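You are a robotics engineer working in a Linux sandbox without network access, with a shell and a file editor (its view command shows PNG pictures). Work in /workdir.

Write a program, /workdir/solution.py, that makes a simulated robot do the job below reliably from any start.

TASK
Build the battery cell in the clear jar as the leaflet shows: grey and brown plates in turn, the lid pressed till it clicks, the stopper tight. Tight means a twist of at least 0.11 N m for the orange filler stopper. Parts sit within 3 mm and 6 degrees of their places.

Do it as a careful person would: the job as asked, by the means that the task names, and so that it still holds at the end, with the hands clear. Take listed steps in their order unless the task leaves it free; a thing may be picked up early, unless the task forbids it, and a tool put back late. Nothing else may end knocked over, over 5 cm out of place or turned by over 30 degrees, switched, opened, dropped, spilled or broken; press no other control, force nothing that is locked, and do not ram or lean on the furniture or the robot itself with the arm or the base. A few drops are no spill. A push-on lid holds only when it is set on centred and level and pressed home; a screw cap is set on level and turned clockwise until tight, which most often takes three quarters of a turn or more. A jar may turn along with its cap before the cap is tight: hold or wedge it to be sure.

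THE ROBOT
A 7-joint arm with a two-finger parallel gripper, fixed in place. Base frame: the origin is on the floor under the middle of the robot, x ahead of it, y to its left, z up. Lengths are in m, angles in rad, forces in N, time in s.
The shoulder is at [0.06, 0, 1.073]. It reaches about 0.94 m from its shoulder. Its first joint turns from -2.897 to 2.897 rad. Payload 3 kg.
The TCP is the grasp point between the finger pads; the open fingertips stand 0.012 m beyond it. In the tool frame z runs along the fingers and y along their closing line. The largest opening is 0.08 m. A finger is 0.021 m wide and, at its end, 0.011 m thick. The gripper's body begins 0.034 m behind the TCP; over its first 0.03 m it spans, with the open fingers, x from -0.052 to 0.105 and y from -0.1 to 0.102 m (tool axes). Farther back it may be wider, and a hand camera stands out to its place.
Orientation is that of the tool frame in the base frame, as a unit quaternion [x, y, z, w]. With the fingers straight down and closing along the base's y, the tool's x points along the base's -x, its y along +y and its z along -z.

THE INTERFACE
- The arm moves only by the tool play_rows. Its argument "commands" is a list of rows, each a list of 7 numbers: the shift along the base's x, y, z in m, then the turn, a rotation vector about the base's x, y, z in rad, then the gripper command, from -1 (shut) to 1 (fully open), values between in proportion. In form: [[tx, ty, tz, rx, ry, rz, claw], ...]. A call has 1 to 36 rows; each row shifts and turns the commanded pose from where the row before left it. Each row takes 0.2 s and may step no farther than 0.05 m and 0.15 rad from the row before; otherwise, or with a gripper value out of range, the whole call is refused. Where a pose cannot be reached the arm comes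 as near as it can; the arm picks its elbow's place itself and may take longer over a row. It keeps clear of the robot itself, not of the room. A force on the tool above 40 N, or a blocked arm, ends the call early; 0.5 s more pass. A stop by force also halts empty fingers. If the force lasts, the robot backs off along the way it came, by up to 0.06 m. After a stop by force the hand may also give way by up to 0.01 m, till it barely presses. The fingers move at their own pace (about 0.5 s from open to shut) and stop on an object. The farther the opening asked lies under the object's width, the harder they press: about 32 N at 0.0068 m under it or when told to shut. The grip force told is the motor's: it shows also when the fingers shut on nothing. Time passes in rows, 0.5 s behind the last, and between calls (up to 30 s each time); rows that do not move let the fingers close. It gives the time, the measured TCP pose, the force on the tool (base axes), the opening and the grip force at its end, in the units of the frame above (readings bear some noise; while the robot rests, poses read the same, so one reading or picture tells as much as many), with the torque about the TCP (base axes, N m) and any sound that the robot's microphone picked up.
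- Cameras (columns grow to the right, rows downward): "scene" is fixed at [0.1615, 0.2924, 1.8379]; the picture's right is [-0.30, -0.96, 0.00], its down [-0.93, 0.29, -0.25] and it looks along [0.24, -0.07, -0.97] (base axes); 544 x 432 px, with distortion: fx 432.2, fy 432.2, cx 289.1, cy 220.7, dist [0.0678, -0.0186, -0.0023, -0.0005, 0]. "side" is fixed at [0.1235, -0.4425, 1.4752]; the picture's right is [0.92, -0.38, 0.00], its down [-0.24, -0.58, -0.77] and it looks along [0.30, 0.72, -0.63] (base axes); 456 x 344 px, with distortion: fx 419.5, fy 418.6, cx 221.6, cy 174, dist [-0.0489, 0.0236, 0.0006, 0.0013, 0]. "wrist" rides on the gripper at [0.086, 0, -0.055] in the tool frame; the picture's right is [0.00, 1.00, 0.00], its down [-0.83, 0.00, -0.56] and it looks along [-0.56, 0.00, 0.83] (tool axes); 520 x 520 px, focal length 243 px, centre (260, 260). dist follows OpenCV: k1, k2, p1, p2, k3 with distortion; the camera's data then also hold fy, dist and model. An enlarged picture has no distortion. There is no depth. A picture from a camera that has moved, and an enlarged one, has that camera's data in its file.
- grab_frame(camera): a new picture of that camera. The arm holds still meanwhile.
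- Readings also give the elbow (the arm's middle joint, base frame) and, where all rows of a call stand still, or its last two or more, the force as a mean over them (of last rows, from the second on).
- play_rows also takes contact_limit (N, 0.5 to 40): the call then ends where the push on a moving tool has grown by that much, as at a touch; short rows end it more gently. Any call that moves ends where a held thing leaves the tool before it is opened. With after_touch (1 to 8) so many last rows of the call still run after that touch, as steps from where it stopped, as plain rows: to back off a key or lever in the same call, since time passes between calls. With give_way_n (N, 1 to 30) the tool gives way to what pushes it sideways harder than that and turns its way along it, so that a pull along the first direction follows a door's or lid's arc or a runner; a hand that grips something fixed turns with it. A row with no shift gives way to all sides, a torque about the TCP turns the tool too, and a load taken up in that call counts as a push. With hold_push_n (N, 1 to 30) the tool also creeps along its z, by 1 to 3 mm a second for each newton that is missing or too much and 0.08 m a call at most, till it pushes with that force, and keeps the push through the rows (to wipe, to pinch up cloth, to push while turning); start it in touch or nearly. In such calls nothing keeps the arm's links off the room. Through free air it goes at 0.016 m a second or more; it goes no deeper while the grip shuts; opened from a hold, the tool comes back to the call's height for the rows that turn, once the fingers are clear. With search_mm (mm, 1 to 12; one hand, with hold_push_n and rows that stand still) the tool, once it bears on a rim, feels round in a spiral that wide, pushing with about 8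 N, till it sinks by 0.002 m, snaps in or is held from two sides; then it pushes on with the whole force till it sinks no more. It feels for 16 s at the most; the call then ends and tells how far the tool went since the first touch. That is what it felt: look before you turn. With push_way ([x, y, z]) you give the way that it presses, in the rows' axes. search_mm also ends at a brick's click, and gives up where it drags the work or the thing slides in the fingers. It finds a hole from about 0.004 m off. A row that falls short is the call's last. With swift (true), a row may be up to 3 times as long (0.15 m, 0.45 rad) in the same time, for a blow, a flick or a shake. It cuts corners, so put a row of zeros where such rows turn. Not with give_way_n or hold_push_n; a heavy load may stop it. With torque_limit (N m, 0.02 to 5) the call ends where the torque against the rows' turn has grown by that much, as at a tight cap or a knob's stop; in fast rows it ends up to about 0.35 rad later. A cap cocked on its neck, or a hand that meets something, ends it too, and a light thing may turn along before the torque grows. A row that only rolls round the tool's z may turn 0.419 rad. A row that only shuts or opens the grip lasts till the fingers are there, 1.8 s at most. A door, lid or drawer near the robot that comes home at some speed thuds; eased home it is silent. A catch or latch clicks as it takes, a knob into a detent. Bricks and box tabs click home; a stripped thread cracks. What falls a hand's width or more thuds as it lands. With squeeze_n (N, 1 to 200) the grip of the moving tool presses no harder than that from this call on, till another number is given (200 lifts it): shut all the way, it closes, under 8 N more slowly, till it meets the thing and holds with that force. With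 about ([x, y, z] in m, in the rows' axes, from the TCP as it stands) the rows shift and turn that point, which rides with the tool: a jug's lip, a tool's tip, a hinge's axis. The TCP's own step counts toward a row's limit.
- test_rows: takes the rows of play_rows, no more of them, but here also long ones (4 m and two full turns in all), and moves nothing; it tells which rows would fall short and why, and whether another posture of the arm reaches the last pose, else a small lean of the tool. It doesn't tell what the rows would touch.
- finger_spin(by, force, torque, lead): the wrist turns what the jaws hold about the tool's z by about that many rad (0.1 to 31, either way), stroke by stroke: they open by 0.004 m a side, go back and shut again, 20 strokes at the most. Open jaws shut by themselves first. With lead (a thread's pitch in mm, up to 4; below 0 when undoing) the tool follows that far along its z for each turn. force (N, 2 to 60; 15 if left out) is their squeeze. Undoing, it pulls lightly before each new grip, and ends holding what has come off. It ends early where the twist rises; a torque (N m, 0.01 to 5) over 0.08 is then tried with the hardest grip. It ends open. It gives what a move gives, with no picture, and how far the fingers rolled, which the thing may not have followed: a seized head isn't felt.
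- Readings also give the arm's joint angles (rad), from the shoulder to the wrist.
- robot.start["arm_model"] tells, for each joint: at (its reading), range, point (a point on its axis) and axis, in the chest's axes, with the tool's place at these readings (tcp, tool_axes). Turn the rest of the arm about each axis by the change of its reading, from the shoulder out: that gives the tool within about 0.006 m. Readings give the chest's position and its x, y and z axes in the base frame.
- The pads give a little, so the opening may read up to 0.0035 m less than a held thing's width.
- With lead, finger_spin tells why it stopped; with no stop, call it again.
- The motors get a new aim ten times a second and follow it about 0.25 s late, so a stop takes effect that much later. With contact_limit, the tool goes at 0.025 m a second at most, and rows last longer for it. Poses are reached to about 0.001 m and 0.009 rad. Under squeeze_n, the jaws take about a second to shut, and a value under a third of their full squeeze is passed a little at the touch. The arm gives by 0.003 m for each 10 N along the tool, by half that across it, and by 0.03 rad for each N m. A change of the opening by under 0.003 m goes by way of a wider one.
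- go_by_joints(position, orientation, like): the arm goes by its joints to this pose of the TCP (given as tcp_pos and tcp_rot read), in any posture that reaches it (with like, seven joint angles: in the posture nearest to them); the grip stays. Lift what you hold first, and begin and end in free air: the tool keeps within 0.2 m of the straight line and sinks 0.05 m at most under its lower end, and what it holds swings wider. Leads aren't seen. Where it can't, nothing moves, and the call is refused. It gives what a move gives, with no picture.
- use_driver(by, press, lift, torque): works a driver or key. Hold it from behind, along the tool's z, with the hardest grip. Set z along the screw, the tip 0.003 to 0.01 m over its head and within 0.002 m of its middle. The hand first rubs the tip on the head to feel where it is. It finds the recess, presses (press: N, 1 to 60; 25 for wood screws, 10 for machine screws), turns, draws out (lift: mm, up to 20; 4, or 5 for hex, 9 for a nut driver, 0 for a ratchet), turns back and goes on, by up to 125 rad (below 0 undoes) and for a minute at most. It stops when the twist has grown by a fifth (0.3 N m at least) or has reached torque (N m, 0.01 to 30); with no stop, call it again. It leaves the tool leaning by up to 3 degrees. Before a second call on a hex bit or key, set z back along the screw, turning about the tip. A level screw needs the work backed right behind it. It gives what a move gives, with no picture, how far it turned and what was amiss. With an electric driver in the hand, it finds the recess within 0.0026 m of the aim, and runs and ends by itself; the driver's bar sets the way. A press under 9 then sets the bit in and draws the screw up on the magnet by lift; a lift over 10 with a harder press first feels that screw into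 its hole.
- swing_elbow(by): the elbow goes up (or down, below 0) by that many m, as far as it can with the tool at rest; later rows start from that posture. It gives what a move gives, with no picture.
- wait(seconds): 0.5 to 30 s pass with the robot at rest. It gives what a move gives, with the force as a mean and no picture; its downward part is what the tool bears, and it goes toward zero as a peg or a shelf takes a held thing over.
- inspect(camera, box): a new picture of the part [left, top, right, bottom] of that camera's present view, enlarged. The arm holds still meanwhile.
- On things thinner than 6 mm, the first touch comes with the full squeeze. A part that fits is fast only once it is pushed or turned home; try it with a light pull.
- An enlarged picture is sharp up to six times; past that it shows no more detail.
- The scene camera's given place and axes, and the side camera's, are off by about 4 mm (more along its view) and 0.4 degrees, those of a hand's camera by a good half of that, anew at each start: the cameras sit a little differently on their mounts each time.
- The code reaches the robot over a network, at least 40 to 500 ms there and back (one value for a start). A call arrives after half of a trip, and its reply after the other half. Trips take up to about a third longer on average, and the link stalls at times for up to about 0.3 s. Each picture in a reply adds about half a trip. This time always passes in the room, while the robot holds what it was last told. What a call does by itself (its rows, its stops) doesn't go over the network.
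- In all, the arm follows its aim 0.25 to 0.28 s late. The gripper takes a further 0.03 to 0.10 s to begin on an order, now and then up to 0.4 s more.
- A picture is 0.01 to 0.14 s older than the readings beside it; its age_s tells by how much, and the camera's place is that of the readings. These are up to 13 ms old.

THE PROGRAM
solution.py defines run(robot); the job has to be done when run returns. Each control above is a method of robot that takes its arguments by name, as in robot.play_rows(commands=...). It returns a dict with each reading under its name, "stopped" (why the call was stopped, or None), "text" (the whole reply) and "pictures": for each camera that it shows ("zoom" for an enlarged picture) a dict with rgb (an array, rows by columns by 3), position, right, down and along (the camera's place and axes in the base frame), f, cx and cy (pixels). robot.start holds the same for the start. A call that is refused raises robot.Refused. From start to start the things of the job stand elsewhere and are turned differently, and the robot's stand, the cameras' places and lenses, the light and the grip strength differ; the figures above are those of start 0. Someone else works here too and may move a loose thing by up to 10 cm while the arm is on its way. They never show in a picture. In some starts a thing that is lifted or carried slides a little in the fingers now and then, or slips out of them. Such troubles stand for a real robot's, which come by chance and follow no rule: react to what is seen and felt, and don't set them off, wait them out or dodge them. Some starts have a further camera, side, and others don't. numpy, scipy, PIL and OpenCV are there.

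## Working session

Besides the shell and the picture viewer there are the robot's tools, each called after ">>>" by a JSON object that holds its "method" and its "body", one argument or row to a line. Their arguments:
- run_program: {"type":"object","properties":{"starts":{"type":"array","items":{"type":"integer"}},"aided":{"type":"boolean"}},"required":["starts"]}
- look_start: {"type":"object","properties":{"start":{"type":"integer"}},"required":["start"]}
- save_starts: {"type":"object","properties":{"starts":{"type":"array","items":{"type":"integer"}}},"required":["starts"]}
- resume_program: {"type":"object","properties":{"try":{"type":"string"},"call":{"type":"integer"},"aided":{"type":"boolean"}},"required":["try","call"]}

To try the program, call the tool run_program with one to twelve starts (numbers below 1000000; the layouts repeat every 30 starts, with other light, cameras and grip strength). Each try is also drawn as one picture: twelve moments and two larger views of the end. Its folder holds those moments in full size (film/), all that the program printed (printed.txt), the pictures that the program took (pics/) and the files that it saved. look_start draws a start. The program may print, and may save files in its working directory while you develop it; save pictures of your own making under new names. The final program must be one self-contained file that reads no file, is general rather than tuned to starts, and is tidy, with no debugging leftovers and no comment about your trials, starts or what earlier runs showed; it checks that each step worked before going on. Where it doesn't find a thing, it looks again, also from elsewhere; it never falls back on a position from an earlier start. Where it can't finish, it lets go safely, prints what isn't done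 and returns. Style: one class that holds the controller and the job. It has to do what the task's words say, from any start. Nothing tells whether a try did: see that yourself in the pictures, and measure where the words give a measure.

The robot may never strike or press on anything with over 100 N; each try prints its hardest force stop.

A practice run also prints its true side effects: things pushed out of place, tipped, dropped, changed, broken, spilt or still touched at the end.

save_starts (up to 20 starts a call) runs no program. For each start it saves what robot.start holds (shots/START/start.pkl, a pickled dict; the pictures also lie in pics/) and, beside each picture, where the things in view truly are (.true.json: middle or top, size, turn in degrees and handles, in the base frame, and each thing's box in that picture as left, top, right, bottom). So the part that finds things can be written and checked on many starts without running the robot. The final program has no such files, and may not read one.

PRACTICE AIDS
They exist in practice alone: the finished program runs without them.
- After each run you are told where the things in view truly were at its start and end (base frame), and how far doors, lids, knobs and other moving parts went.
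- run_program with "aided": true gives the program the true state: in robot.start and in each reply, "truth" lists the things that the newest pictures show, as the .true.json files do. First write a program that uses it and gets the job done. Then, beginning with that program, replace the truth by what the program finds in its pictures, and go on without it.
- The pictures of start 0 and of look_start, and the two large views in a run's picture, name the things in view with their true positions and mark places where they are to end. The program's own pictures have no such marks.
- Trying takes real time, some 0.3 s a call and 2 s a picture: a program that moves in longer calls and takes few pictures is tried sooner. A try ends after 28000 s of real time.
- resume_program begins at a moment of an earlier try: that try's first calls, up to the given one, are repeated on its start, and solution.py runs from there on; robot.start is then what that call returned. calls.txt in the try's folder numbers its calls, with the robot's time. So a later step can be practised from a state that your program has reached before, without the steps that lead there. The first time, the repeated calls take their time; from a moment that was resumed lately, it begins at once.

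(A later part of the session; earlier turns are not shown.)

>>> {"method": "run_program", "body": {
  "starts": [2,32,1,3,4,5,6,10,11,17],
  "aided": true
}}

```text
start 2: the program ran to its end; ended at 37 s after 25 calls; force stops 0; side effects: cl plate1 is still touched; picture: runs/009_start2/film.png
truly, at the start (base frame, m): grey negative plate middle [0.447, 0.362, 0.794], turned -66.0 degrees; grey negative plate middle [0.484, 0.378, 0.794], turned -66.0 degrees; grey negative plate middle [0.52, 0.395, 0.794], turned -66.0 degrees; grey negative plate middle [0.557, 0.411, 0.794], turned -66.0 degrees; grey negative plate middle [0.593, 0.427, 0.794], turned -66.0 degrees; long post strap middle [0.322, 0.304, 0.758], turned 81.0 degrees; brown positive plate middle [0.399, -0.014, 0.794], turned -112.0 degrees; brown positive plate middle [0.436, -0.029, 0.794], turned -112.0 degrees; brown positive plate middle [0.474, -0.044, 0.794], turned -112.0 degrees; brown positive plate middle [0.511, -0.058, 0.794], turned -112.0 degrees; short post strap middle [0.528, -0.215, 0.758], turned 38.0 degrees; black cell lid middle [0.607, 0.219, 0.767], turned 83.0 degrees; orange filler stopper middle [0.705, -0.05, 0.754], turned -1.0 degrees; grey plate board middle [0.52, 0.395, 0.753], turned -66.0 degrees; clear cell jar middle [0.46, 0.15, 0.792], turned -90.0 degrees
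truly, at the end (base frame, m): grey negative plate middle [0.492, 0.15, 0.808], turned -90.0 degrees; grey negative plate middle [0.484, 0.378, 0.794], turned -66.0 degrees; grey negative plate middle [0.52, 0.395, 0.794], turned -66.0 degrees; grey negative plate middle [0.557, 0.411, 0.794], turned -66.0 degrees; grey negative plate middle [0.593, 0.427, 0.794], turned -66.0 degrees; long post strap middle [0.322, 0.304, 0.758], turned 81.0 degrees; brown positive plate middle [0.485, 0.152, 0.832], turned -90.0 degrees; brown positive plate middle [0.436, -0.029, 0.794], turned -112.0 degrees; brown positive plate middle [0.474, -0.044, 0.794], turned -112.0 degrees; brown positive plate middle [0.511, -0.058, 0.794], turned -112.0 degrees; short post strap middle [0.528, -0.215, 0.758], turned 38.0 degrees; black cell lid middle [0.607, 0.219, 0.767], turned 83.0 degrees; orange filler stopper middle [0.705, -0.05, 0.754], turned -1.0 degrees; clear cell jar middle [0.46, 0.151, 0.792], turned -90.0 degrees; vent rest middle [0.605, 0.07, 0.748], turned -90.0 degrees; brown plate board middle [0.455, -0.036, 0.753], turned -112.0 degrees

start 32: the program ran to its end; ended at 62 s after 42 calls; force stops 0; side effects: cl plate2 is still touched; picture: runs/009_start32/film.png
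truly, at the start (base frame, m): grey negative plate middle [0.447, 0.362, 0.794], turned -66.0 degrees; grey negative plate middle [0.484, 0.378, 0.794], turned -66.0 degrees; grey negative plate middle [0.52, 0.395, 0.794], turned -66.0 degrees; grey negative plate middle [0.557, 0.411, 0.794], turned -66.0 degrees; grey negative plate middle [0.593, 0.427, 0.794], turned -66.0 degrees; long post strap middle [0.322, 0.304, 0.758], turned 81.0 degrees; brown positive plate middle [0.399, -0.014, 0.794], turned -112.0 degrees; brown positive plate middle [0.436, -0.029, 0.794], turned -112.0 degrees; brown positive plate middle [0.474, -0.044, 0.794], turned -112.0 degrees; brown positive plate middle [0.511, -0.058, 0.794], turned -112.0 degrees; short post strap middle [0.528, -0.215, 0.758], turned 38.0 degrees; black cell lid middle [0.607, 0.219, 0.767], turned 83.0 degrees; orange filler stopper middle [0.705, -0.05, 0.754], turned -1.0 degrees; clear cell jar middle [0.46, 0.15, 0.792], turned -90.0 degrees; grey plate board middle [0.52, 0.395, 0.753], turned -66.0 degrees; vent rest middle [0.605, 0.07, 0.748], turned -90.0 degrees
truly, at the end (base frame, m): grey negative plate middle [0.493, 0.15, 0.808], turned -90.0 degrees; grey negative plate middle [0.477, 0.15, 0.808], turned -90.0 degrees; grey negative plate middle [0.52, 0.395, 0.794], turned -66.0 degrees; grey negative plate middle [0.557, 0.411, 0.794], turned -66.0 degrees; grey negative plate middle [0.593, 0.427, 0.794], turned -66.0 degrees; long post strap middle [0.322, 0.304, 0.758], turned 81.0 degrees; brown positive plate middle [0.484, 0.15, 0.808], turned -90.0 degrees; brown positive plate middle [0.436, -0.029, 0.794], turned -112.0 degrees; brown positive plate middle [0.474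, -0.044, 0.794], turned -112.0 degrees; brown positive plate middle [0.511, -0.058, 0.794], turned -112.0 degrees; short post strap middle [0.528, -0.215, 0.758], turned 38.0 degrees; black cell lid middle [0.607, 0.219, 0.767], turned 83.0 degrees; orange filler stopper middle [0.705, -0.05, 0.754], turned -1.0 degrees; clear cell jar middle [0.46, 0.15, 0.792], turned -90.0 degrees; vent rest middle [0.605, 0.07, 0.748], turned -90.0 degrees; brown plate board middle [0.455, -0.036, 0.753], turned -112.0 degrees

start 1: the program ran to its end; ended at 174 s after 109 calls; force stops 0; side effects: cl plate7 is still touched; picture: runs/009_start1/film.png
truly, at the start (base frame, m): grey negative plate middle [0.077, 0.669, 0.794], turned -63.0 degrees; grey negative plate middle [0.113, 0.688, 0.794], turned -63.0 degrees; grey negative plate middle [0.149, 0.706, 0.794], turned -63.0 degrees; grey negative plate middle [0.184, 0.724, 0.794], turned -63.0 degrees; grey negative plate middle [0.22, 0.743, 0.794], turned -63.0 degrees; long post strap middle [0.076, 0.513, 0.758], turned -110.0 degrees; brown positive plate middle [0.476, 0.358, 0.794], turned -33.0 degrees; brown positive plate middle [0.498, 0.391, 0.794], turned -33.0 degrees; brown positive plate middle [0.519, 0.425, 0.794], turned -33.0 degrees; brown positive plate middle [0.541, 0.458, 0.794], turned -33.0 degrees; short post strap middle [0.442, 0.256, 0.758], turned -17.0 degrees; black cell lid middle [0.39, 0.659, 0.767], turned 154.0 degrees; orange filler stopper middle [0.381, 0.434, 0.754], turned -148.0 degrees; brown plate board middle [0.509, 0.408, 0.753], turned -33.0 degrees; clear cell jar middle [0.29, 0.502, 0.792], turned -45.0 degrees
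truly, at the end (base frame, m): grey negative plate middle [0.314, 0.524, 0.808], turned -45.0 degrees; grey negative plate middle [0.302, 0.513, 0.808], turned -45.0 degrees; grey negative plate middle [0.291, 0.501, 0.808], turned -45.0 degrees; grey negative plate middle [0.279, 0.491, 0.808], turned -45.0 degrees; grey negative plate middle [0.22, 0.743, 0.794], turned -63.0 degrees; long post strap middle [0.076, 0.513, 0.758], turned -110.0 degrees; brown positive plate middle [0.308, 0.519, 0.808], turned -45.0 degrees; brown positive plate middle [0.295, 0.508, 0.808], turned -45.0 degrees; brown positive plate middle [0.285, 0.496, 0.808], turned -45.0 degrees; brown positive plate middle [0.272, 0.487, 0.878], turned -45.0 degrees; short post strap middle [0.442, 0.256, 0.758], turned -17.0 degrees; black cell lid middle [0.39, 0.659, 0.767], turned 154.0 degrees; orange filler stopper middle [0.381, 0.434, 0.754], turned -148.0 degrees; clear cell jar middle [0.29, 0.502, 0.792], turned -45.0 degrees; vent rest middle [0.449, 0.548, 0.748], turned -45.0 degrees; brown plate board middle [0.508, 0.408, 0.753], turned -33.0 degrees

start 3: the program ran to its end; ended at 64 s after 39 calls; force stops 0; side effects: cl plate2 is still touched; picture: runs/009_start3/film.png
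truly, at the start (base frame, m): grey negative plate middle [0.068, 0.592, 0.794], turned -42.0 degrees; grey negative plate middle [0.095, 0.621, 0.794], turned -42.0 degrees; grey negative plate middle [0.122, 0.651, 0.794], turned -42.0 degrees; grey negative plate middle [0.149, 0.68, 0.794], turned -42.0 degrees; grey negative plate middle [0.176, 0.71, 0.794], turned -42.0 degrees; long post strap middle [0.06, 0.807, 0.758], turned -54.0 degrees; brown positive plate middle [0.363, 0.276, 0.794], turned -48.0 degrees; brown positive plate middle [0.393, 0.302, 0.794], turned -48.0 degrees; brown positive plate middle [0.423, 0.329, 0.794], turned -48.0 degrees; brown positive plate middle [0.453, 0.356, 0.794], turned -48.0 degrees; short post strap middle [0.528, 0.484, 0.758], turned -111.0 degrees; black cell lid middle [0.254, 0.807, 0.767], turned 149.0 degrees; orange filler stopper middle [0.22, 0.427, 0.754], turned -90.0 degrees; clear cell jar middle [0.29, 0.502, 0.792], turned -45.0 degrees; brown plate board middle [0.408, 0.316, 0.753], turned -48.0 degrees; vent rest middle [0.449, 0.548, 0.748], turned -45.0 degrees
truly, at the end (base frame, m): grey negative plate middle [0.312, 0.525, 0.808], turned -45.0 degrees; grey negative plate middle [0.3, 0.515, 0.848], turned -45.0 degrees; grey negative plate middle [0.122, 0.651, 0.794], turned -42.0 degrees; grey negative plate middle [0.149, 0.68, 0.794], turned -42.0 degrees; grey negative plate middle [0.176, 0.71, 0.794], turned -42.0 degrees; long post strap middle [0.06, 0.807, 0.758], turned -54.0 degrees; brown positive plate middle [0.307, 0.519, 0.808], turned -45.0 degrees; brown positive plate middle [0.393, 0.302, 0.794], turned -48.0 degrees; brown positive plate middle [0.423,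 0.329, 0.794], turned -48.0 degrees; brown positive plate middle [0.453, 0.356, 0.794], turned -48.0 degrees; short post strap middle [0.528, 0.484, 0.758], turned -111.0 degrees; black cell lid middle [0.254, 0.807, 0.767], turned 149.0 degrees; orange filler stopper middle [0.22, 0.427, 0.754], turned -90.0 degrees; clear cell jar middle [0.29, 0.502, 0.792], turned -45.0 degrees; vent rest middle [0.449, 0.548, 0.748], turned -45.0 degrees; grey plate board middle [0.122, 0.651, 0.753], turned -42.0 degrees

start 4: the program ran to its end; ended at 44 s after 25 calls; force stops 0; side effects: cl plate1 is still touched; picture: runs/009_start4/film.png
truly, at the start (base frame, m): grey negative plate middle [0.44, 0.471, 0.794], turned -91.0 degrees; grey negative plate middle [0.48, 0.47, 0.794], turned -91.0 degrees; grey negative plate middle [0.52, 0.469, 0.794], turned -91.0 degrees; grey negative plate middle [0.559, 0.468, 0.794], turned -91.0 degrees; grey negative plate middle [0.599, 0.467, 0.794], turned -91.0 degrees; long post strap middle [0.71, 0.469, 0.758], turned 74.0 degrees; brown positive plate middle [0.521, -0.019, 0.794], turned -88.0 degrees; brown positive plate middle [0.561, -0.018, 0.794], turned -88.0 degrees; brown positive plate middle [0.601, -0.016, 0.794], turned -88.0 degrees; brown positive plate middle [0.641, -0.015, 0.794], turned -88.0 degrees; short post strap middle [0.367, 0.091, 0.758], turned 15.0 degrees; black cell lid middle [0.702, 0.282, 0.767], turned -127.0 degrees; orange filler stopper middle [0.461, 0.155, 0.754], turned 65.0 degrees; clear cell jar middle [0.51, 0.25, 0.792], turned -90.0 degrees; grey plate board middle [0.52, 0.469, 0.753], turned -91.0 degrees
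truly, at the end (base frame, m): grey negative plate middle [0.543, 0.248, 0.808], turned -90.0 degrees; grey negative plate middle [0.48, 0.47, 0.794], turned -91.0 degrees; grey negative plate middle [0.52, 0.469, 0.794], turned -91.0 degrees; grey negative plate middle [0.559, 0.468, 0.794], turned -91.0 degrees; grey negative plate middle [0.599, 0.467, 0.794], turned -91.0 degrees; long post strap middle [0.71, 0.469, 0.758], turned 74.0 degrees; brown positive plate middle [0.534, 0.248, 0.826], turned -90.0 degrees; brown positive plate middle [0.561, -0.018, 0.794], turned -88.0 degrees; brown positive plate middle [0.601, -0.016, 0.794], turned -88.0 degrees; brown positive plate middle [0.641, -0.015, 0.794], turned -88.0 degrees; short post strap middle [0.367, 0.091, 0.758], turned 15.0 degrees; black cell lid middle [0.702, 0.282, 0.767], turned -127.0 degrees; orange filler stopper middle [0.461, 0.155, 0.754], turned 65.0 degrees; clear cell jar middle [0.51, 0.249, 0.792], turned -90.0 degrees; vent rest middle [0.655, 0.17, 0.748], turned -90.0 degrees; brown plate board middle [0.581, -0.017, 0.753], turned -88.0 degrees

start 5: the program ran to its end; ended at 77 s after 53 calls; force stops 0; side effects: cl plate3 is still touched; picture: runs/009_start5/film.png
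truly, at the start (base frame, m): grey negative plate middle [0.38, 0.384, 0.794], turned -82.0 degrees; grey negative plate middle [0.419, 0.39, 0.794], turned -82.0 degrees; grey negative plate middle [0.459, 0.396, 0.794], turned -82.0 degrees; grey negative plate middle [0.499, 0.401, 0.794], turned -82.0 degrees; grey negative plate middle [0.538, 0.407, 0.794], turned -82.0 degrees; long post strap middle [0.46, 0.53, 0.758], turned 96.0 degrees; brown positive plate middle [0.388, -0.046, 0.794], turned -56.0 degrees; brown positive plate middle [0.421, -0.024, 0.794], turned -56.0 degrees; brown positive plate middle [0.455, -0.002, 0.794], turned -56.0 degrees; brown positive plate middle [0.488, 0.02, 0.794], turned -56.0 degrees; short post strap middle [0.364, -0.239, 0.758], turned 142.0 degrees; black cell lid middle [0.633, -0.018, 0.767], turned -113.0 degrees; orange filler stopper middle [0.678, 0.219, 0.754], turned 171.0 degrees; grey plate board middle [0.459, 0.396, 0.753], turned -82.0 degrees; clear cell jar middle [0.46, 0.2, 0.792], turned -90.0 degrees
truly, at the end (base frame, m): grey negative plate middle [0.492, 0.199, 0.808], turned -90.0 degrees; grey negative plate middle [0.476, 0.2, 0.808], turned -90.0 degrees; grey negative plate middle [0.459, 0.396, 0.794], turned -82.0 degrees; grey negative plate middle [0.499, 0.401, 0.794], turned -82.0 degrees; grey negative plate middle [0.538, 0.407, 0.794], turned -82.0 degrees; long post strap middle [0.46, 0.53, 0.758], turned 96.0 degrees; brown positive plate middle [0.484, 0.201, 0.808], turned -91.0 degrees; brown positive plate middle [0.468, 0.201, 0.823], turned -91.0 degrees; brown positive plate middle [0.455, -0.002, 0.794], turned -56.0 degrees; brown positive plate middle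 [0.488, 0.02, 0.794], turned -56.0 degrees; short post strap middle [0.364, -0.239, 0.758], turned 142.0 degrees; black cell lid middle [0.633, -0.018, 0.767], turned -113.0 degrees; orange filler stopper middle [0.678, 0.219, 0.754], turned 171.0 degrees; clear cell jar middle [0.46, 0.2, 0.792], turned -90.0 degrees; vent rest middle [0.605, 0.12, 0.748], turned -90.0 degrees; brown plate board middle [0.438, -0.013, 0.753], turned -56.0 degrees

start 6: the program ran to its end; ended at 89 s after 53 calls; force stops 0; side effects: cl plate3 is still touched; picture: runs/009_start6/film.png
truly, at the start (base frame, m): grey negative plate middle [-0.016, 0.672, 0.794], turned -58.0 degrees; grey negative plate middle [0.018, 0.693, 0.794], turned -58.0 degrees; grey negative plate middle [0.052, 0.714, 0.794], turned -58.0 degrees; grey negative plate middle [0.086, 0.735, 0.794], turned -58.0 degrees; grey negative plate middle [0.12, 0.757, 0.794], turned -58.0 degrees; long post strap middle [0.133, 0.613, 0.758], turned -66.0 degrees; brown positive plate middle [0.262, 0.351, 0.794], turned -79.0 degrees; brown positive plate middle [0.301, 0.359, 0.794], turned -79.0 degrees; brown positive plate middle [0.34, 0.367, 0.794], turned -79.0 degrees; brown positive plate middle [0.38, 0.374, 0.794], turned -79.0 degrees; short post strap middle [0.562, 0.451, 0.758], turned 143.0 degrees; black cell lid middle [0.286, 0.742, 0.767], turned -137.0 degrees; orange filler stopper middle [0.09, 0.549, 0.754], turned -147.0 degrees; grey plate board middle [0.052, 0.714, 0.753], turned -58.0 degrees; clear cell jar middle [0.255, 0.537, 0.792], turned -45.0 degrees
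truly, at the end (base frame, m): grey negative plate middle [0.278, 0.559, 0.808], turned -45.0 degrees; grey negative plate middle [0.266, 0.548, 0.808], turned -45.0 degrees; grey negative plate middle [0.052, 0.714, 0.794], turned -58.0 degrees; grey negative plate middle [0.086, 0.735, 0.794], turned -58.0 degrees; grey negative plate middle [0.12, 0.757, 0.794], turned -58.0 degrees; long post strap middle [0.133, 0.613, 0.758], turned -66.0 degrees; brown positive plate middle [0.271, 0.554, 0.808], turned -45.0 degrees; brown positive plate middle [0.265, 0.544, 0.878], turned -44.0 degrees; brown positive plate middle [0.34, 0.367, 0.794], turned -79.0 degrees; brown positive plate middle [0.38, 0.374, 0.794], turned -79.0 degrees; short post strap middle [0.562, 0.451, 0.758], turned 143.0 degrees; black cell lid middle [0.286, 0.742, 0.767], turned -137.0 degrees; orange filler stopper middle [0.09, 0.549, 0.754], turned -147.0 degrees; clear cell jar middle [0.255, 0.537, 0.792], turned -45.0 degrees; vent rest middle [0.414, 0.583, 0.748], turned -45.0 degrees; brown plate board middle [0.321, 0.363, 0.753], turned -79.0 degrees

start 10: the program ran to its end; ended at 117 s after 67 calls; force stops 0; side effects: cl plate4 is still touched; picture: runs/009_start10/film.png
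truly, at the start (base frame, m): grey negative plate middle [0.1, 0.545, 0.794], turned -31.0 degrees; grey negative plate middle [0.121, 0.579, 0.794], turned -31.0 degrees; grey negative plate middle [0.141, 0.613, 0.794], turned -31.0 degrees; grey negative plate middle [0.162, 0.648, 0.794], turned -31.0 degrees; grey negative plate middle [0.182, 0.682, 0.794], turned -31.0 degrees; long post strap middle [-0.044, 0.736, 0.758], turned -80.0 degrees; brown positive plate middle [0.369, 0.179, 0.794], turned -32.0 degrees; brown positive plate middle [0.39, 0.213, 0.794], turned -32.0 degrees; brown positive plate middle [0.411, 0.247, 0.794], turned -32.0 degrees; brown positive plate middle [0.432, 0.28, 0.794], turned -32.0 degrees; short post strap middle [0.211, 0.326, 0.758], turned -178.0 degrees; black cell lid middle [0.466, 0.409, 0.767], turned 54.0 degrees; orange filler stopper middle [0.291, 0.592, 0.754], turned -80.0 degrees; clear cell jar middle [0.255, 0.467, 0.792], turned -45.0 degrees; grey plate board middle [0.141, 0.613, 0.753], turned -31.0 degrees; vent rest middle [0.414, 0.513, 0.748], turned -45.0 degrees
truly, at the end (base frame, m): grey negative plate middle [0.278, 0.49, 0.808], turned -45.0 degrees; grey negative plate middle [0.266, 0.478, 0.808], turned -45.0 degrees; grey negative plate middle [0.254, 0.468, 0.877], turned -45.0 degrees; grey negative plate middle [0.162, 0.648, 0.794], turned -31.0 degrees; grey negative plate middle [0.182, 0.682, 0.794], turned -31.0 degrees; long post strap middle [-0.044, 0.736, 0.758], turned -80.0 degrees; brown positive plate middle [0.272, 0.483, 0.808], turned -45.0 degrees; brown positive plate middle [0.261, 0.473, 0.808], turned -45.0 degrees; brown positive plate middle [0.411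, 0.247, 0.794], turned -32.0 degrees; brown positive plate middle [0.432, 0.28, 0.794], turned -32.0 degrees; short post strap middle [0.211, 0.326, 0.758], turned -178.0 degrees; black cell lid middle [0.466, 0.409, 0.767], turned 54.0 degrees; orange filler stopper middle [0.291, 0.592, 0.754], turned -80.0 degrees; clear cell jar middle [0.255, 0.467, 0.792], turned -45.0 degrees; grey plate board middle [0.141, 0.613, 0.753], turned -31.0 degrees; vent rest middle [0.414, 0.513, 0.748], turned -45.0 degrees

start 11: the program ran to its end; ended at 20 s after 13 calls; force stops 0; side effects: cl plate0 is still touched; picture: runs/009_start11/film.png
truly, at the start (base frame, m): grey negative plate middle [0.452, -0.489, 0.794], turned -175.0 degrees; grey negative plate middle [0.455, -0.529, 0.794], turned -175.0 degrees; grey negative plate middle [0.459, -0.569, 0.794], turned -175.0 degrees; grey negative plate middle [0.462, -0.609, 0.794], turned -175.0 degrees; grey negative plate middle [0.465, -0.648, 0.794], turned -175.0 degrees; long post strap middle [0.217, -0.344, 0.758], turned -129.0 degrees; brown positive plate middle [0.043, -0.357, 0.794], turned 168.0 degrees; brown positive plate middle [0.035, -0.396, 0.794], turned 168.0 degrees; brown positive plate middle [0.027, -0.435, 0.794], turned 168.0 degrees; brown positive plate middle [0.019, -0.475, 0.794], turned 168.0 degrees; short post strap middle [-0.187, -0.478, 0.758], turned -112.0 degrees; black cell lid middle [0.325, -0.57, 0.767], turned 1.0 degrees; orange filler stopper middle [0.2, -0.601, 0.754], turned 92.0 degrees; clear cell jar middle [0.2, -0.46, 0.792], turned 180.0 degrees; brown plate board middle [0.031, -0.416, 0.753], turned 168.0 degrees; vent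 rest middle [0.12, -0.605, 0.748], turned 180.0 degrees
truly, at the end (base frame, m): grey negative plate middle [0.202, -0.493, 0.808], turned 180.0 degrees; grey negative plate middle [0.455, -0.529, 0.794], turned -175.0 degrees; grey negative plate middle [0.459, -0.569, 0.794], turned -175.0 degrees; grey negative plate middle [0.462, -0.609, 0.794], turned -175.0 degrees; grey negative plate middle [0.465, -0.648, 0.794], turned -175.0 degrees; long post strap middle [0.217, -0.344, 0.758], turned -129.0 degrees; brown positive plate middle [0.043, -0.357, 0.794], turned 168.0 degrees; brown positive plate middle [0.035, -0.396, 0.794], turned 168.0 degrees; brown positive plate middle [0.027, -0.435, 0.794], turned 168.0 degrees; brown positive plate middle [0.019, -0.475, 0.794], turned 168.0 degrees; short post strap middle [-0.187, -0.478, 0.758], turned -112.0 degrees; black cell lid middle [0.325, -0.57, 0.767], turned 1.0 degrees; orange filler stopper middle [0.2, -0.601, 0.754], turned 92.0 degrees; clear cell jar middle [0.201, -0.461, 0.793], turned -180.0 degrees; vent rest middle [0.12, -0.605, 0.748], turned 180.0 degrees; brown plate board middle [0.031, -0.416, 0.753], turned 168.0 degrees

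start 17: the program ran to its end; ended at 186 s after 126 calls; force stops 0; side effects: none; picture: runs/009_start17/film.png
truly, at the start (base frame, m): grey negative plate middle [-0.012, 0.526, 0.794], turned -37.0 degrees; grey negative plate middle [0.012, 0.558, 0.794], turned -37.0 degrees; grey negative plate middle [0.036, 0.59, 0.794], turned -37.0 degrees; grey negative plate middle [0.06, 0.622, 0.794], turned -37.0 degrees; grey negative plate middle [0.084, 0.654, 0.794], turned -37.0 degrees; long post strap middle [0.257, 0.805, 0.758], turned -143.0 degrees; brown positive plate middle [0.314, 0.264, 0.794], turned -77.0 degrees; brown positive plate middle [0.353, 0.272, 0.794], turned -77.0 degrees; brown positive plate middle [0.392, 0.281, 0.794], turned -77.0 degrees; brown positive plate middle [0.431, 0.29, 0.794], turned -77.0 degrees; short post strap middle [0.528, 0.205, 0.758], turned 146.0 degrees; black cell lid middle [0.24, 0.659, 0.767], turned -82.0 degrees; orange filler stopper middle [0.52, 0.331, 0.754], turned -42.0 degrees; grey plate board middle [0.036, 0.59, 0.753], turned -37.0 degrees; clear cell jar middle [0.219, 0.502, 0.792], turned -45.0 degrees
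truly, at the end (base frame, m): grey negative plate middle [0.242, 0.524, 0.808], turned -45.0 degrees; grey negative plate middle [0.23, 0.513, 0.808], turned -45.0 degrees; grey negative plate middle [0.22, 0.502, 0.808], turned -45.0 degrees; grey negative plate middle [0.209, 0.491, 0.808], turned -46.0 degrees; grey negative plate middle [0.196, 0.48, 0.808], turned -45.0 degrees; long post strap middle [0.257, 0.805, 0.758], turned -143.0 degrees; brown positive plate middle [0.236, 0.519, 0.808], turned -46.0 degrees; brown positive plate middle [0.224, 0.508, 0.808], turned -46.0 degrees; brown positive plate middle [0.214, 0.497, 0.808], turned -46.0 degrees; brown positive plate middle [0.202, 0.486, 0.808], turned -45.0 degrees; short post strap middle [0.528, 0.205, 0.758], turned 146.0 degrees; black cell lid middle [0.24, 0.659, 0.767], turned -82.0 degrees; orange filler stopper middle [0.52, 0.331, 0.754], turned -42.0 degrees; clear cell jar middle [0.219, 0.502, 0.792], turned -46.0 degrees; grey plate board middle [0.036, 0.59, 0.753], turned -37.0 degrees; vent rest middle [0.378, 0.548, 0.748], turned -45.0 degrees
```

```bash
cd /workdir; ls; cat dev.py; cat solution.py
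```

```text
__pycache__
dev.py
lg
meas.py
pics
runs
sheet.py
shots
solution.py
start0
truths.py
import numpy as np, pickle, cv2
from scipy.spatial.transform import Rotation as Rot
DOWN=Rot.from_quat([0,1,0,0]).as_matrix()
def Rz(a): return Rot.from_rotvec([0,0,a]).as_matrix()
def Rx(a): return Rot.from_rotvec([a,0,0]).as_matrix()
def Ry(a): return Rot.from_rotvec([0,a,0]).as_matrix()
CAM=np.array([0.086,0,-0.055]); ALONG=np.array([-0.5622,0,0.827])
def proj(pic,P):
    P=np.atleast_2d(P)-pic['position']
    z=P@pic['along']
    return np.c_[pic['cx']+pic['f']*(P@pic['right'])/z,pic['cy']+pic['f']*(P@pic['down'])/z]
class Dev:
    def __init__(s,robot):
        s.r=robot; s.last=robot.start; s.claw=1.0; s.n=0; s.truth={}
        s.take(robot.start)
    def take(s,r):
        if 'tcp_pos' in r:
            s.last=r; s.p=np.array(r['tcp_pos']); s.R=Rot.from_quat(r['tcp_rot']).as_matrix()
        if 'truth' in r: s.tr=r['truth']
        return r
    def rows(s,p,R,step=0.04,turn=0.14,claw=None):
        d=np.asarray(p)-s.p; w=Rot.from_matrix(R@s.R.T).as_rotvec()
        n=int(max(1,np.ceil(np.linalg.norm(d)/step),np.ceil(np.linalg.norm(w)/turn)))
        if claw is not None: s.claw=claw
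        return [[*(d/n),*(w/n),s.claw]]*n
    def go(s,p,R=None,step=0.04,turn=0.14,claw=None,quiet=False,**kw):
        if R is None: R=s.R
        rows=s.rows(p,R,step,turn,claw)
        while rows:
            r=s.take(s.r.play_rows(commands=[[float(x) for x in q] for q in rows[:36]],**kw)); rows=rows[36:]
            if r['stopped']: break
        if not quiet: s.say('go',p,R)
        return r
    def say(s,tag,p=None,R=None):
        r=s.last
        e='' if p is None else f"err {np.round((s.p-p)*1000,1)} {np.round(np.degrees(Rot.from_matrix(s.R@R.T).as_rotvec()),2)}"
        print(f"{tag} t={r['time']} p={r['tcp_pos']} {e} F={r['force']} T={r['wrist_torque']} w={r['width']} ff={r['finger_force']} stop={r['stopped']}",{k:v for k,v in r.items() if k not in ('time','tcp_pos','tcp_rot','force','wrist_torque','width','finger_force','stopped','text','pictures','truth','joint angles','elbow','chest position','chest axes')},flush=True)
    def grip(s,width,n=1,**kw):
        s.claw=float(np.clip(width/0.04-1,-1,1))
        r=s.take(s.r.play_rows(commands=[[0,0,0,0,0,0,s.claw]]*n,**kw)); s.say('grip'); return r
    def view(s,target,dist,yaw,pitch=0.0):
        R=Rz(yaw)@Ry(pitch)@DOWN
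        p=np.asarray(target)-R@(CAM+dist*ALONG)
        return p,R
    def snap(s,name,cam='wrist'):
        r=s.r.grab_frame(camera=cam); pic=r['pictures'][cam]; s.save(name,pic,r); return pic
    def zoom(s,name,pic,c,half,cam='wrist'):
        uv=proj(pic,c)[0]; z=(np.asarray(c)-pic['position'])@pic['along']; h=half*pic['f']/z
        H,W=pic['rgb'].shape[:2]
        box=[int(max(0,uv[0]-h)),int(max(0,uv[1]-h)),int(min(W,uv[0]+h)),int(min(H,uv[1]+h))]
        r=s.r.inspect(camera=cam,box=box); q=r['pictures']['zoom']; s.save(name,q,r); return q
    def save(s,name,pic,r):
        d=dict(pic); d.update(p=s.p,R=s.R,truth=r.get('truth'),width=s.last['width'])
        pickle.dump(d,open(name+'.pkl','wb')); cv2.imwrite(name+'.png',pic['rgb'][:,:,::-1])
import sys; sys.path.insert(0,'/workdir')
from dev import *
import contextlib
np.set_printoptions(precision=1,suppress=True,linewidth=160)
def run(robot):
    with open('log.txt','w') as f, contextlib.redirect_stdout(f): job(robot)
def job(robot):
    d=Dev(robot)
    old=d.rows
    d.rows=lambda *a,**k: old(*a,**k)+[[0,0,0,0,0,0,d.claw]]
    def things(t): return t['things'] if isinstance(t,dict) else t
    def tr(n,cam='wrist'): return [x for x in things(robot.grab_frame(camera=cam)['truth']) if n in x['name']]
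    T=things(robot.start['truth']); j=[t for t in T if 'jar' in t['name']][0]
    J=np.r_[j['centre'][:2],0]; RJ=Rz(np.radians(j['yaw']))
    G=[t for t in T if 'grey neg' in t['name']]; B=[t for t in T if 'brown pos' in t['name']]
    def lost(k,phase,name):
        print('LOST',k,phase,d.last['tcp_pos'],d.last.get('heard')); robot.wait(seconds=2)
        d.go([*d.p[:2],1.05],claw=1); d.snap('lost_w'); d.snap('lost_s','scene')
        print('ODD',[(x['centre'],x['yaw'],x['tilt'],x['foot_top_z']) for x in tr(name,'scene') if abs(x['centre'][2]-.794)>.001 and (abs(x['centre'][2]-.808)>.001 or x['tilt']>3)])
    for k in range(9):
        t,s=(G[k//2],-1) if k%2==0 else (B[k//2],1)
        RP=Rz(np.radians(t['yaw'])); R=RP@Rz(np.pi/2)@DOWN
        p=np.r_[t['centre'][:2],0.838]+RP@[s*0.025,0,0]
        d.go([*p[:2],0.93],R,claw=-0.25,quiet=True); d.go(p+[0,0,0.025],R,quiet=True)
        u=min(tr(t['name']) or [t],key=lambda x:np.linalg.norm(np.subtract(x['centre'],t['centre'])))
        if np.linalg.norm(np.subtract(u['centre'],t['centre']))>0.003: print('MOVED',k,t['centre'],u['centre']); return
        d.go(p,R,contact_limit=5,quiet=True); d.grip(0); z0=d.p[2]
        d.go(p+[0,0,0.03],R,step=0.01,quiet=True)
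        if d.last['width']<0.01: return lost(k,'lift1',t['name'])
        d.go([*p[:2],0.962],R,quiet=True)
        if d.last['width']<0.01: return lost(k,'lift2',t['name'])
        q=J+RJ@[s*0.025,0.032-0.008*k,0]; R=RJ@Rz(np.pi/2)@DOWN
        d.go(q+[0,0,0.962],R,quiet=True)
        if d.last['width']<0.01: return lost(k,'carry',t['name'])
        d.go(q+[0,0,0.93],R,quiet=True)
        if d.last['width']<0.01: return lost(k,'lower',t['name'])
        u=max(tr(t['name']),key=lambda x:x['centre'][2]); off=RJ.T@(u['centre']-d.p)*1000+[s*25,0,(z0-.794)*1000]
        print('HELD',k,off,u['yaw']-j['yaw'],u['tilt'],d.last['width'],d.last['finger_force'],d.last['joint angles'])
        if np.abs(off).max()>2.5 or u['tilt']>1: print('SLID'); pic=d.snap(f'slid{k}_w'); d.zoom(f'slid{k}',pic,u['centre'],0.06)
        q=q-RJ@[0,off[1]/1000,0]
        d.go(q+[0,0,0.86],R,contact_limit=4,step=0.005,quiet=True)
        if not d.last['stopped']: d.go(q+[0,0,0.845],R,contact_limit=3,step=0.0015,quiet=True)
        print('IN',k,d.last['tcp_pos'][2],d.last['force'],d.last['width'],str(d.last['stopped'])[:50])
        if d.last['width']<0.01: return lost(k,'insert',t['name'])
        if d.p[2]>0.86: print('BLOCKED'); return
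        d.grip(0.026); d.go(q+[0,0,0.93],R,quiet=True)
    print('DONE')
```

```bash
cd /workdir; cat lg; cat truths.py; cat sheet.py; ls runs; ls runs/009_start2; for d in runs/009_start*; do echo "== $d"; grep -E "HELD|SLID|IN |LOST|BLOCK" $d/log.txt | cut -c1-170 | tail -8; done
```

```text
#!/bin/bash
sed 's/{"joints allow[^]]*]//; s/; the commanded pose.*//; s/, "joints allow[^]]*]//; s/the force on the tool//; s/ stop=None//; s/ T=\[[^]]*\]//; s/err \(\[[^]]*\]\) \[[^]]*\]/e\1/' $1 | cut -c1-${2:-200}
import json,pickle,numpy as np
def things(s):
    import glob
    T={}
    for f in glob.glob(f'/workdir/shots/{s}/pics/000_*.true.json'):
        for t in json.load(open(f))['things']:
            T[(t['name'],tuple(t['centre']))]=t
    return [T[k] for k in sorted(T)]
if __name__=='__main__':
  names=set()
  for s in range(20):
    T=things(s)
    names|={t['name'] for t in T}
    j=([t for t in T if 'jar' in t['name']] or [dict(centre=[0,0,0],yaw=0)])[0]
    a=np.radians(j['yaw']);R=np.array([[np.cos(a),np.sin(a)],[-np.sin(a),np.cos(a)]])
    o=f"{s} jar {j['centre'][:2]} {j['yaw']:.0f} "
    for n in ['grey neg','brown pos','long','short','lid','stopper','rest']:
        L=[t for t in T if n in t['name']]
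        if not L: o+=f'| {n} none';continue
        c=np.mean([t['centre'] for t in L],0)
        r=R@(c[:2]-j['centre'][:2])
        o+=f"| {n[:5]}{len(L) if len(L)>1 else ''} {r[0]*100:.0f},{r[1]*100:.0f} r{np.hypot(c[0]-.06,c[1]):.2f} y{(L[0]['yaw']-j['yaw']+180)%360-180:.0f}"+(f" T{L[0]['tilt']}" if L[0]['tilt'] else '')
    print(o)
  print(names)
import sys
from PIL import Image
def sheet(files,out,cols,scale=1):
    ims=[Image.open(f).convert('RGB') for f in files]
    w=int(max(i.width for i in ims)*scale);h=int(max(i.height for i in ims)*scale)
    rows=(len(ims)+cols-1)//cols
    S=Image.new('RGB',(w*cols,h*rows))
    for k,i in enumerate(ims):
        S.paste(i.resize((int(i.width*scale),int(i.height*scale)),Image.LANCZOS),((k%cols)*w,(k//cols)*h))
    S.save(out)
if __name__=='__main__':
    sheet(sys.argv[4:],sys.argv[1],int(sys.argv[2]),float(sys.argv[3]))
002_start0
003_start0
004_start0
005_start0
006_start0
007_start2
008_start2
008_start32
008_start4
008_start5
009_start1
009_start10
009_start11
009_start17
009_start2
009_start3
009_start32
009_start4
009_start5
009_start6
calls.txt
film
film.png
log.txt
pics
printed.txt
solution.py
== runs/009_start1
IN 4 0.8523 [-0.9, 0.5, -0.6] 0.0135 stopped in row 7: the force on the tool changed by
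HELD 5 [0.8 0.7 0.1] 0.0 0 0.0133 38.0 [0.555, 0.197, 0.548, 2.246, -0.148, 0.737, 0.421]
IN 5 0.8512 [0.1, 0.1, -0.2] 0.0133 stopped in row 8: the force on the tool changed by
HELD 6 [ 0.7  0.8 -0.1] 0.0 1 0.0134 38.5 [0.632, 0.229, 0.569, 2.215, -0.182, 0.742, 0.534]
IN 6 0.8539 [-0.3, 0.4, 1.5] 0.0134 stopped in row 6: the force on the tool changed by
HELD 7 [-0.8  0.2  0.4] 0.0 0 0.0135 38.3 [0.555, 0.152, 0.562, 2.307, -0.126, 0.703, 0.417]
IN 7 0.9223 [0.5, -0.5, -1.3] 0.0135 stopped in row 3: the force on the tool changed by
BLOCKED
== runs/009_start10
IN 1 0.8525 [-0.4, -0.2, 0.0] 0.0133 stopped in row 8: the force on the tool changed by
HELD 2 [-0.4  0.   1. ] 0.0 0 0.0133 35.4 [1.208, 0.15, 0.002, 2.278, 0.0, 0.714, 0.422]
IN 2 0.8521 [-0.1, -1.6, 0.7] 0.0133 stopped in row 6: the force on the tool changed by
HELD 3 [ 0.3 -1.3 -0.1] 0.0 1 0.0135 36.6 [1.145, 0.086, -0.019, 2.363, -0.007, 0.698, 0.349]
IN 3 0.8518 [-0.5, -0.2, 0.1] 0.0135 stopped in row 8: the force on the tool changed by
HELD 4 [ 0.3  0.4 -0.1] 0.0 0 0.0134 36.1 [1.192, 0.112, 0.03, 2.332, -0.002, 0.695, 0.433]
IN 4 0.9229 [1.1, -0.6, 1.1] 0.0134 stopped in row 4: the force on the tool changed by
BLOCKED
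== runs/009_start11
HELD 0 [ -0.2   0.5 -10.8] 0.0 0 0.0133 28.1 [-1.262, 0.117, 0.014, 2.325, -0.003, 0.7, 0.328]
SLID
IN 0 0.8625 [-0.5, 0.4, 0.0] 0.0133 stopped in row 16: the force on the tool changed b
BLOCKED
== runs/009_start17
HELD 5 [-0.7 -0.7  0.5] -1.0 1 0.0134 40.1 [0.208, 0.178, 1.016, 2.349, -0.229, 0.714, 0.609]
IN 5 0.852 [-0.1, 1.0, 0.7] 0.0134 stopped in row 8: the force on the tool changed by
HELD 6 [ 0.5 -1.3  0.5] 0.0 1 0.0131 40.0 [0.33, 0.25, 0.993, 2.29, -0.314, 0.737, 0.768]
IN 6 0.8523 [-0.5, -0.3, 0.9] 0.0131 stopped in row 6: the force on the tool changed by
HELD 7 [-0.3  1.7 -0.4] 0.0 0 0.0133 40.2 [0.18, 0.126, 1.052, 2.398, -0.169, 0.689, 0.571]
IN 7 0.8553 [0.3, -0.8, -1.7] 0.0133 stopped in row 6: the force on the tool changed by
HELD 8 [0.3 0.6 0.6] 0.0 0 0.0133 40.1 [0.264, 0.206, 1.07, 2.344, -0.271, 0.719, 0.745]
IN 8 0.8519 [0.3, -0.6, -1.7] 0.0133 stopped in row 8: the force on the tool changed by
== runs/009_start2
HELD 0 [-0.   0.4  0.3] 0.0 0 0.014 24.1 [0.616, -0.012, -0.23, 2.496, 0.003, 0.656, 0.379]
IN 0 0.8524 [-0.2, -0.1, -0.1] 0.014 stopped in row 7: the force on the tool changed by
HELD 1 [ 0.   1.  -0.1] 0.0 0 0.0136 24.2 [0.627, -0.086, -0.346, 2.58, -0.059, 0.641, 0.33]
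IN 1 0.8763 [-0.3, -2.1, 0.5] 0.0136 stopped in row 13: the force on the tool changed b
BLOCKED
== runs/009_start3
HELD 0 [ 0.5 -1.   0.1] 0.0 0 0.0135 42.2 [0.955, 0.312, 0.215, 2.049, -0.087, 0.791, 0.428]
IN 0 0.8522 [-0.8, -0.2, -0.1] 0.0135 stopped in row 7: the force on the tool changed by
HELD 1 [0.4 2.  0.1] -1.0 0 0.0135 43.1 [0.859, 0.25, 0.232, 2.14, -0.089, 0.763, 0.365]
IN 1 0.8517 [0.5, 0.7, -0.1] 0.0135 stopped in row 8: the force on the tool changed by
HELD 2 [0.2 0.3 0.4] 0.0 1 0.0134 42.9 [0.878, 0.269, 0.302, 2.117, -0.113, 0.77, 0.464]
IN 2 0.8912 [2.3, -1.3, -1.1] 0.0134 stopped in row 10: the force on the tool changed b
BLOCKED
== runs/009_start32
HELD 0 [-0.3 -0.7 -0.3] -1.0 0 0.0137 43.8 [0.442, -0.012, -0.056, 2.501, 0.002, 0.651, 0.389]
IN 0 0.8513 [-0.1, 0.0, 0.8] 0.0137 stopped in row 9: the force on the tool changed by
HELD 1 [ 0.5  0.1 -0.5] 0.0 0 0.0134 43.7 [0.391, -0.079, -0.106, 2.574, -0.012, 0.644, 0.293]
IN 1 0.852 [0.1, 0.0, 1.4] 0.0134 stopped in row 6: the force on the tool changed by
HELD 2 [-0.  -0.  -8.6] 0.0 0 0.0129 43.7 [0.4, -0.051, -0.003, 2.539, -0.005, 0.651, 0.396]
SLID
IN 2 0.8604 [-0.4, 0.8, -0.2] 0.0129 stopped in row 3: the force on the tool changed by
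BLOCKED
== runs/009_start4
HELD 0 [-0.6 -0.4 -0.7] 0.0 0 0.0138 29.1 [0.621, 0.208, -0.108, 2.199, 0.045, 0.73, 0.487]
IN 0 0.8527 [-0.7, 0.3, 0.0] 0.0138 stopped in row 6: the force on the tool changed by
HELD 1 [ 0.1 -0.6  0.3] 0.0 0 0.0137 28.5 [0.581, 0.14, -0.136, 2.293, 0.03, 0.709, 0.421]
IN 1 0.8708 [1.1, 3.1, -0.4] 0.0137 stopped in row 14: the force on the tool changed b
BLOCKED
== runs/009_start5
IN 0 0.8524 [-0.1, -0.3, 0.5] 0.0134 stopped in row 8: the force on the tool changed by
HELD 1 [-0.3 -0.5  0.3] -1.0 0 0.0134 41.7 [0.634, -0.035, -0.246, 2.524, -0.017, 0.648, 0.408]
IN 1 0.8536 [0.1, 0.3, 1.6] 0.0134 stopped in row 7: the force on the tool changed by
HELD 2 [-0.   0.1  0.6] 0.0 0 0.0137 41.8 [0.642, 0.005, -0.147, 2.475, 0.005, 0.663, 0.492]
IN 2 0.8527 [-0.9, -0.1, 0.2] 0.0137 stopped in row 8: the force on the tool changed by
HELD 3 [ 0.4  0.7 -0.4] -1.0 0 0.0133 42.0 [0.517, -0.08, -0.115, 2.576, -0.026, 0.641, 0.422]
IN 3 0.8654 [0.3, -1.7, -0.4] 0.0133 stopped in row 16: the force on the tool changed b
BLOCKED
== runs/009_start6
IN 0 0.8512 [-0.4, 0.7, 0.4] 0.0134 stopped in row 8: the force on the tool changed by
HELD 1 [-0.4 -1.2  0.7] 0.0 1 0.0133 39.9 [1.185, 0.284, -0.023, 2.08, 0.019, 0.775, 0.365]
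IN 1 0.8522 [-0.8, 0.1, -0.2] 0.0133 stopped in row 7: the force on the tool changed by
HELD 2 [ 0.2 -0.4  0.4] 0.0 0 0.0133 39.8 [1.265, 0.316, -0.016, 2.035, 0.009, 0.785, 0.461]
IN 2 0.8523 [0.0, 0.5, 0.4] 0.0133 stopped in row 8: the force on the tool changed by
HELD 3 [-0.1  1.3 -0.5] 1.0 0 0.0135 39.9 [1.236, 0.248, -0.065, 2.136, 0.019, 0.752, 0.37]
IN 3 0.922 [-0.3, 1.1, 0.5] 0.0135 stopped in row 4: the force on the tool changed by
BLOCKED
```

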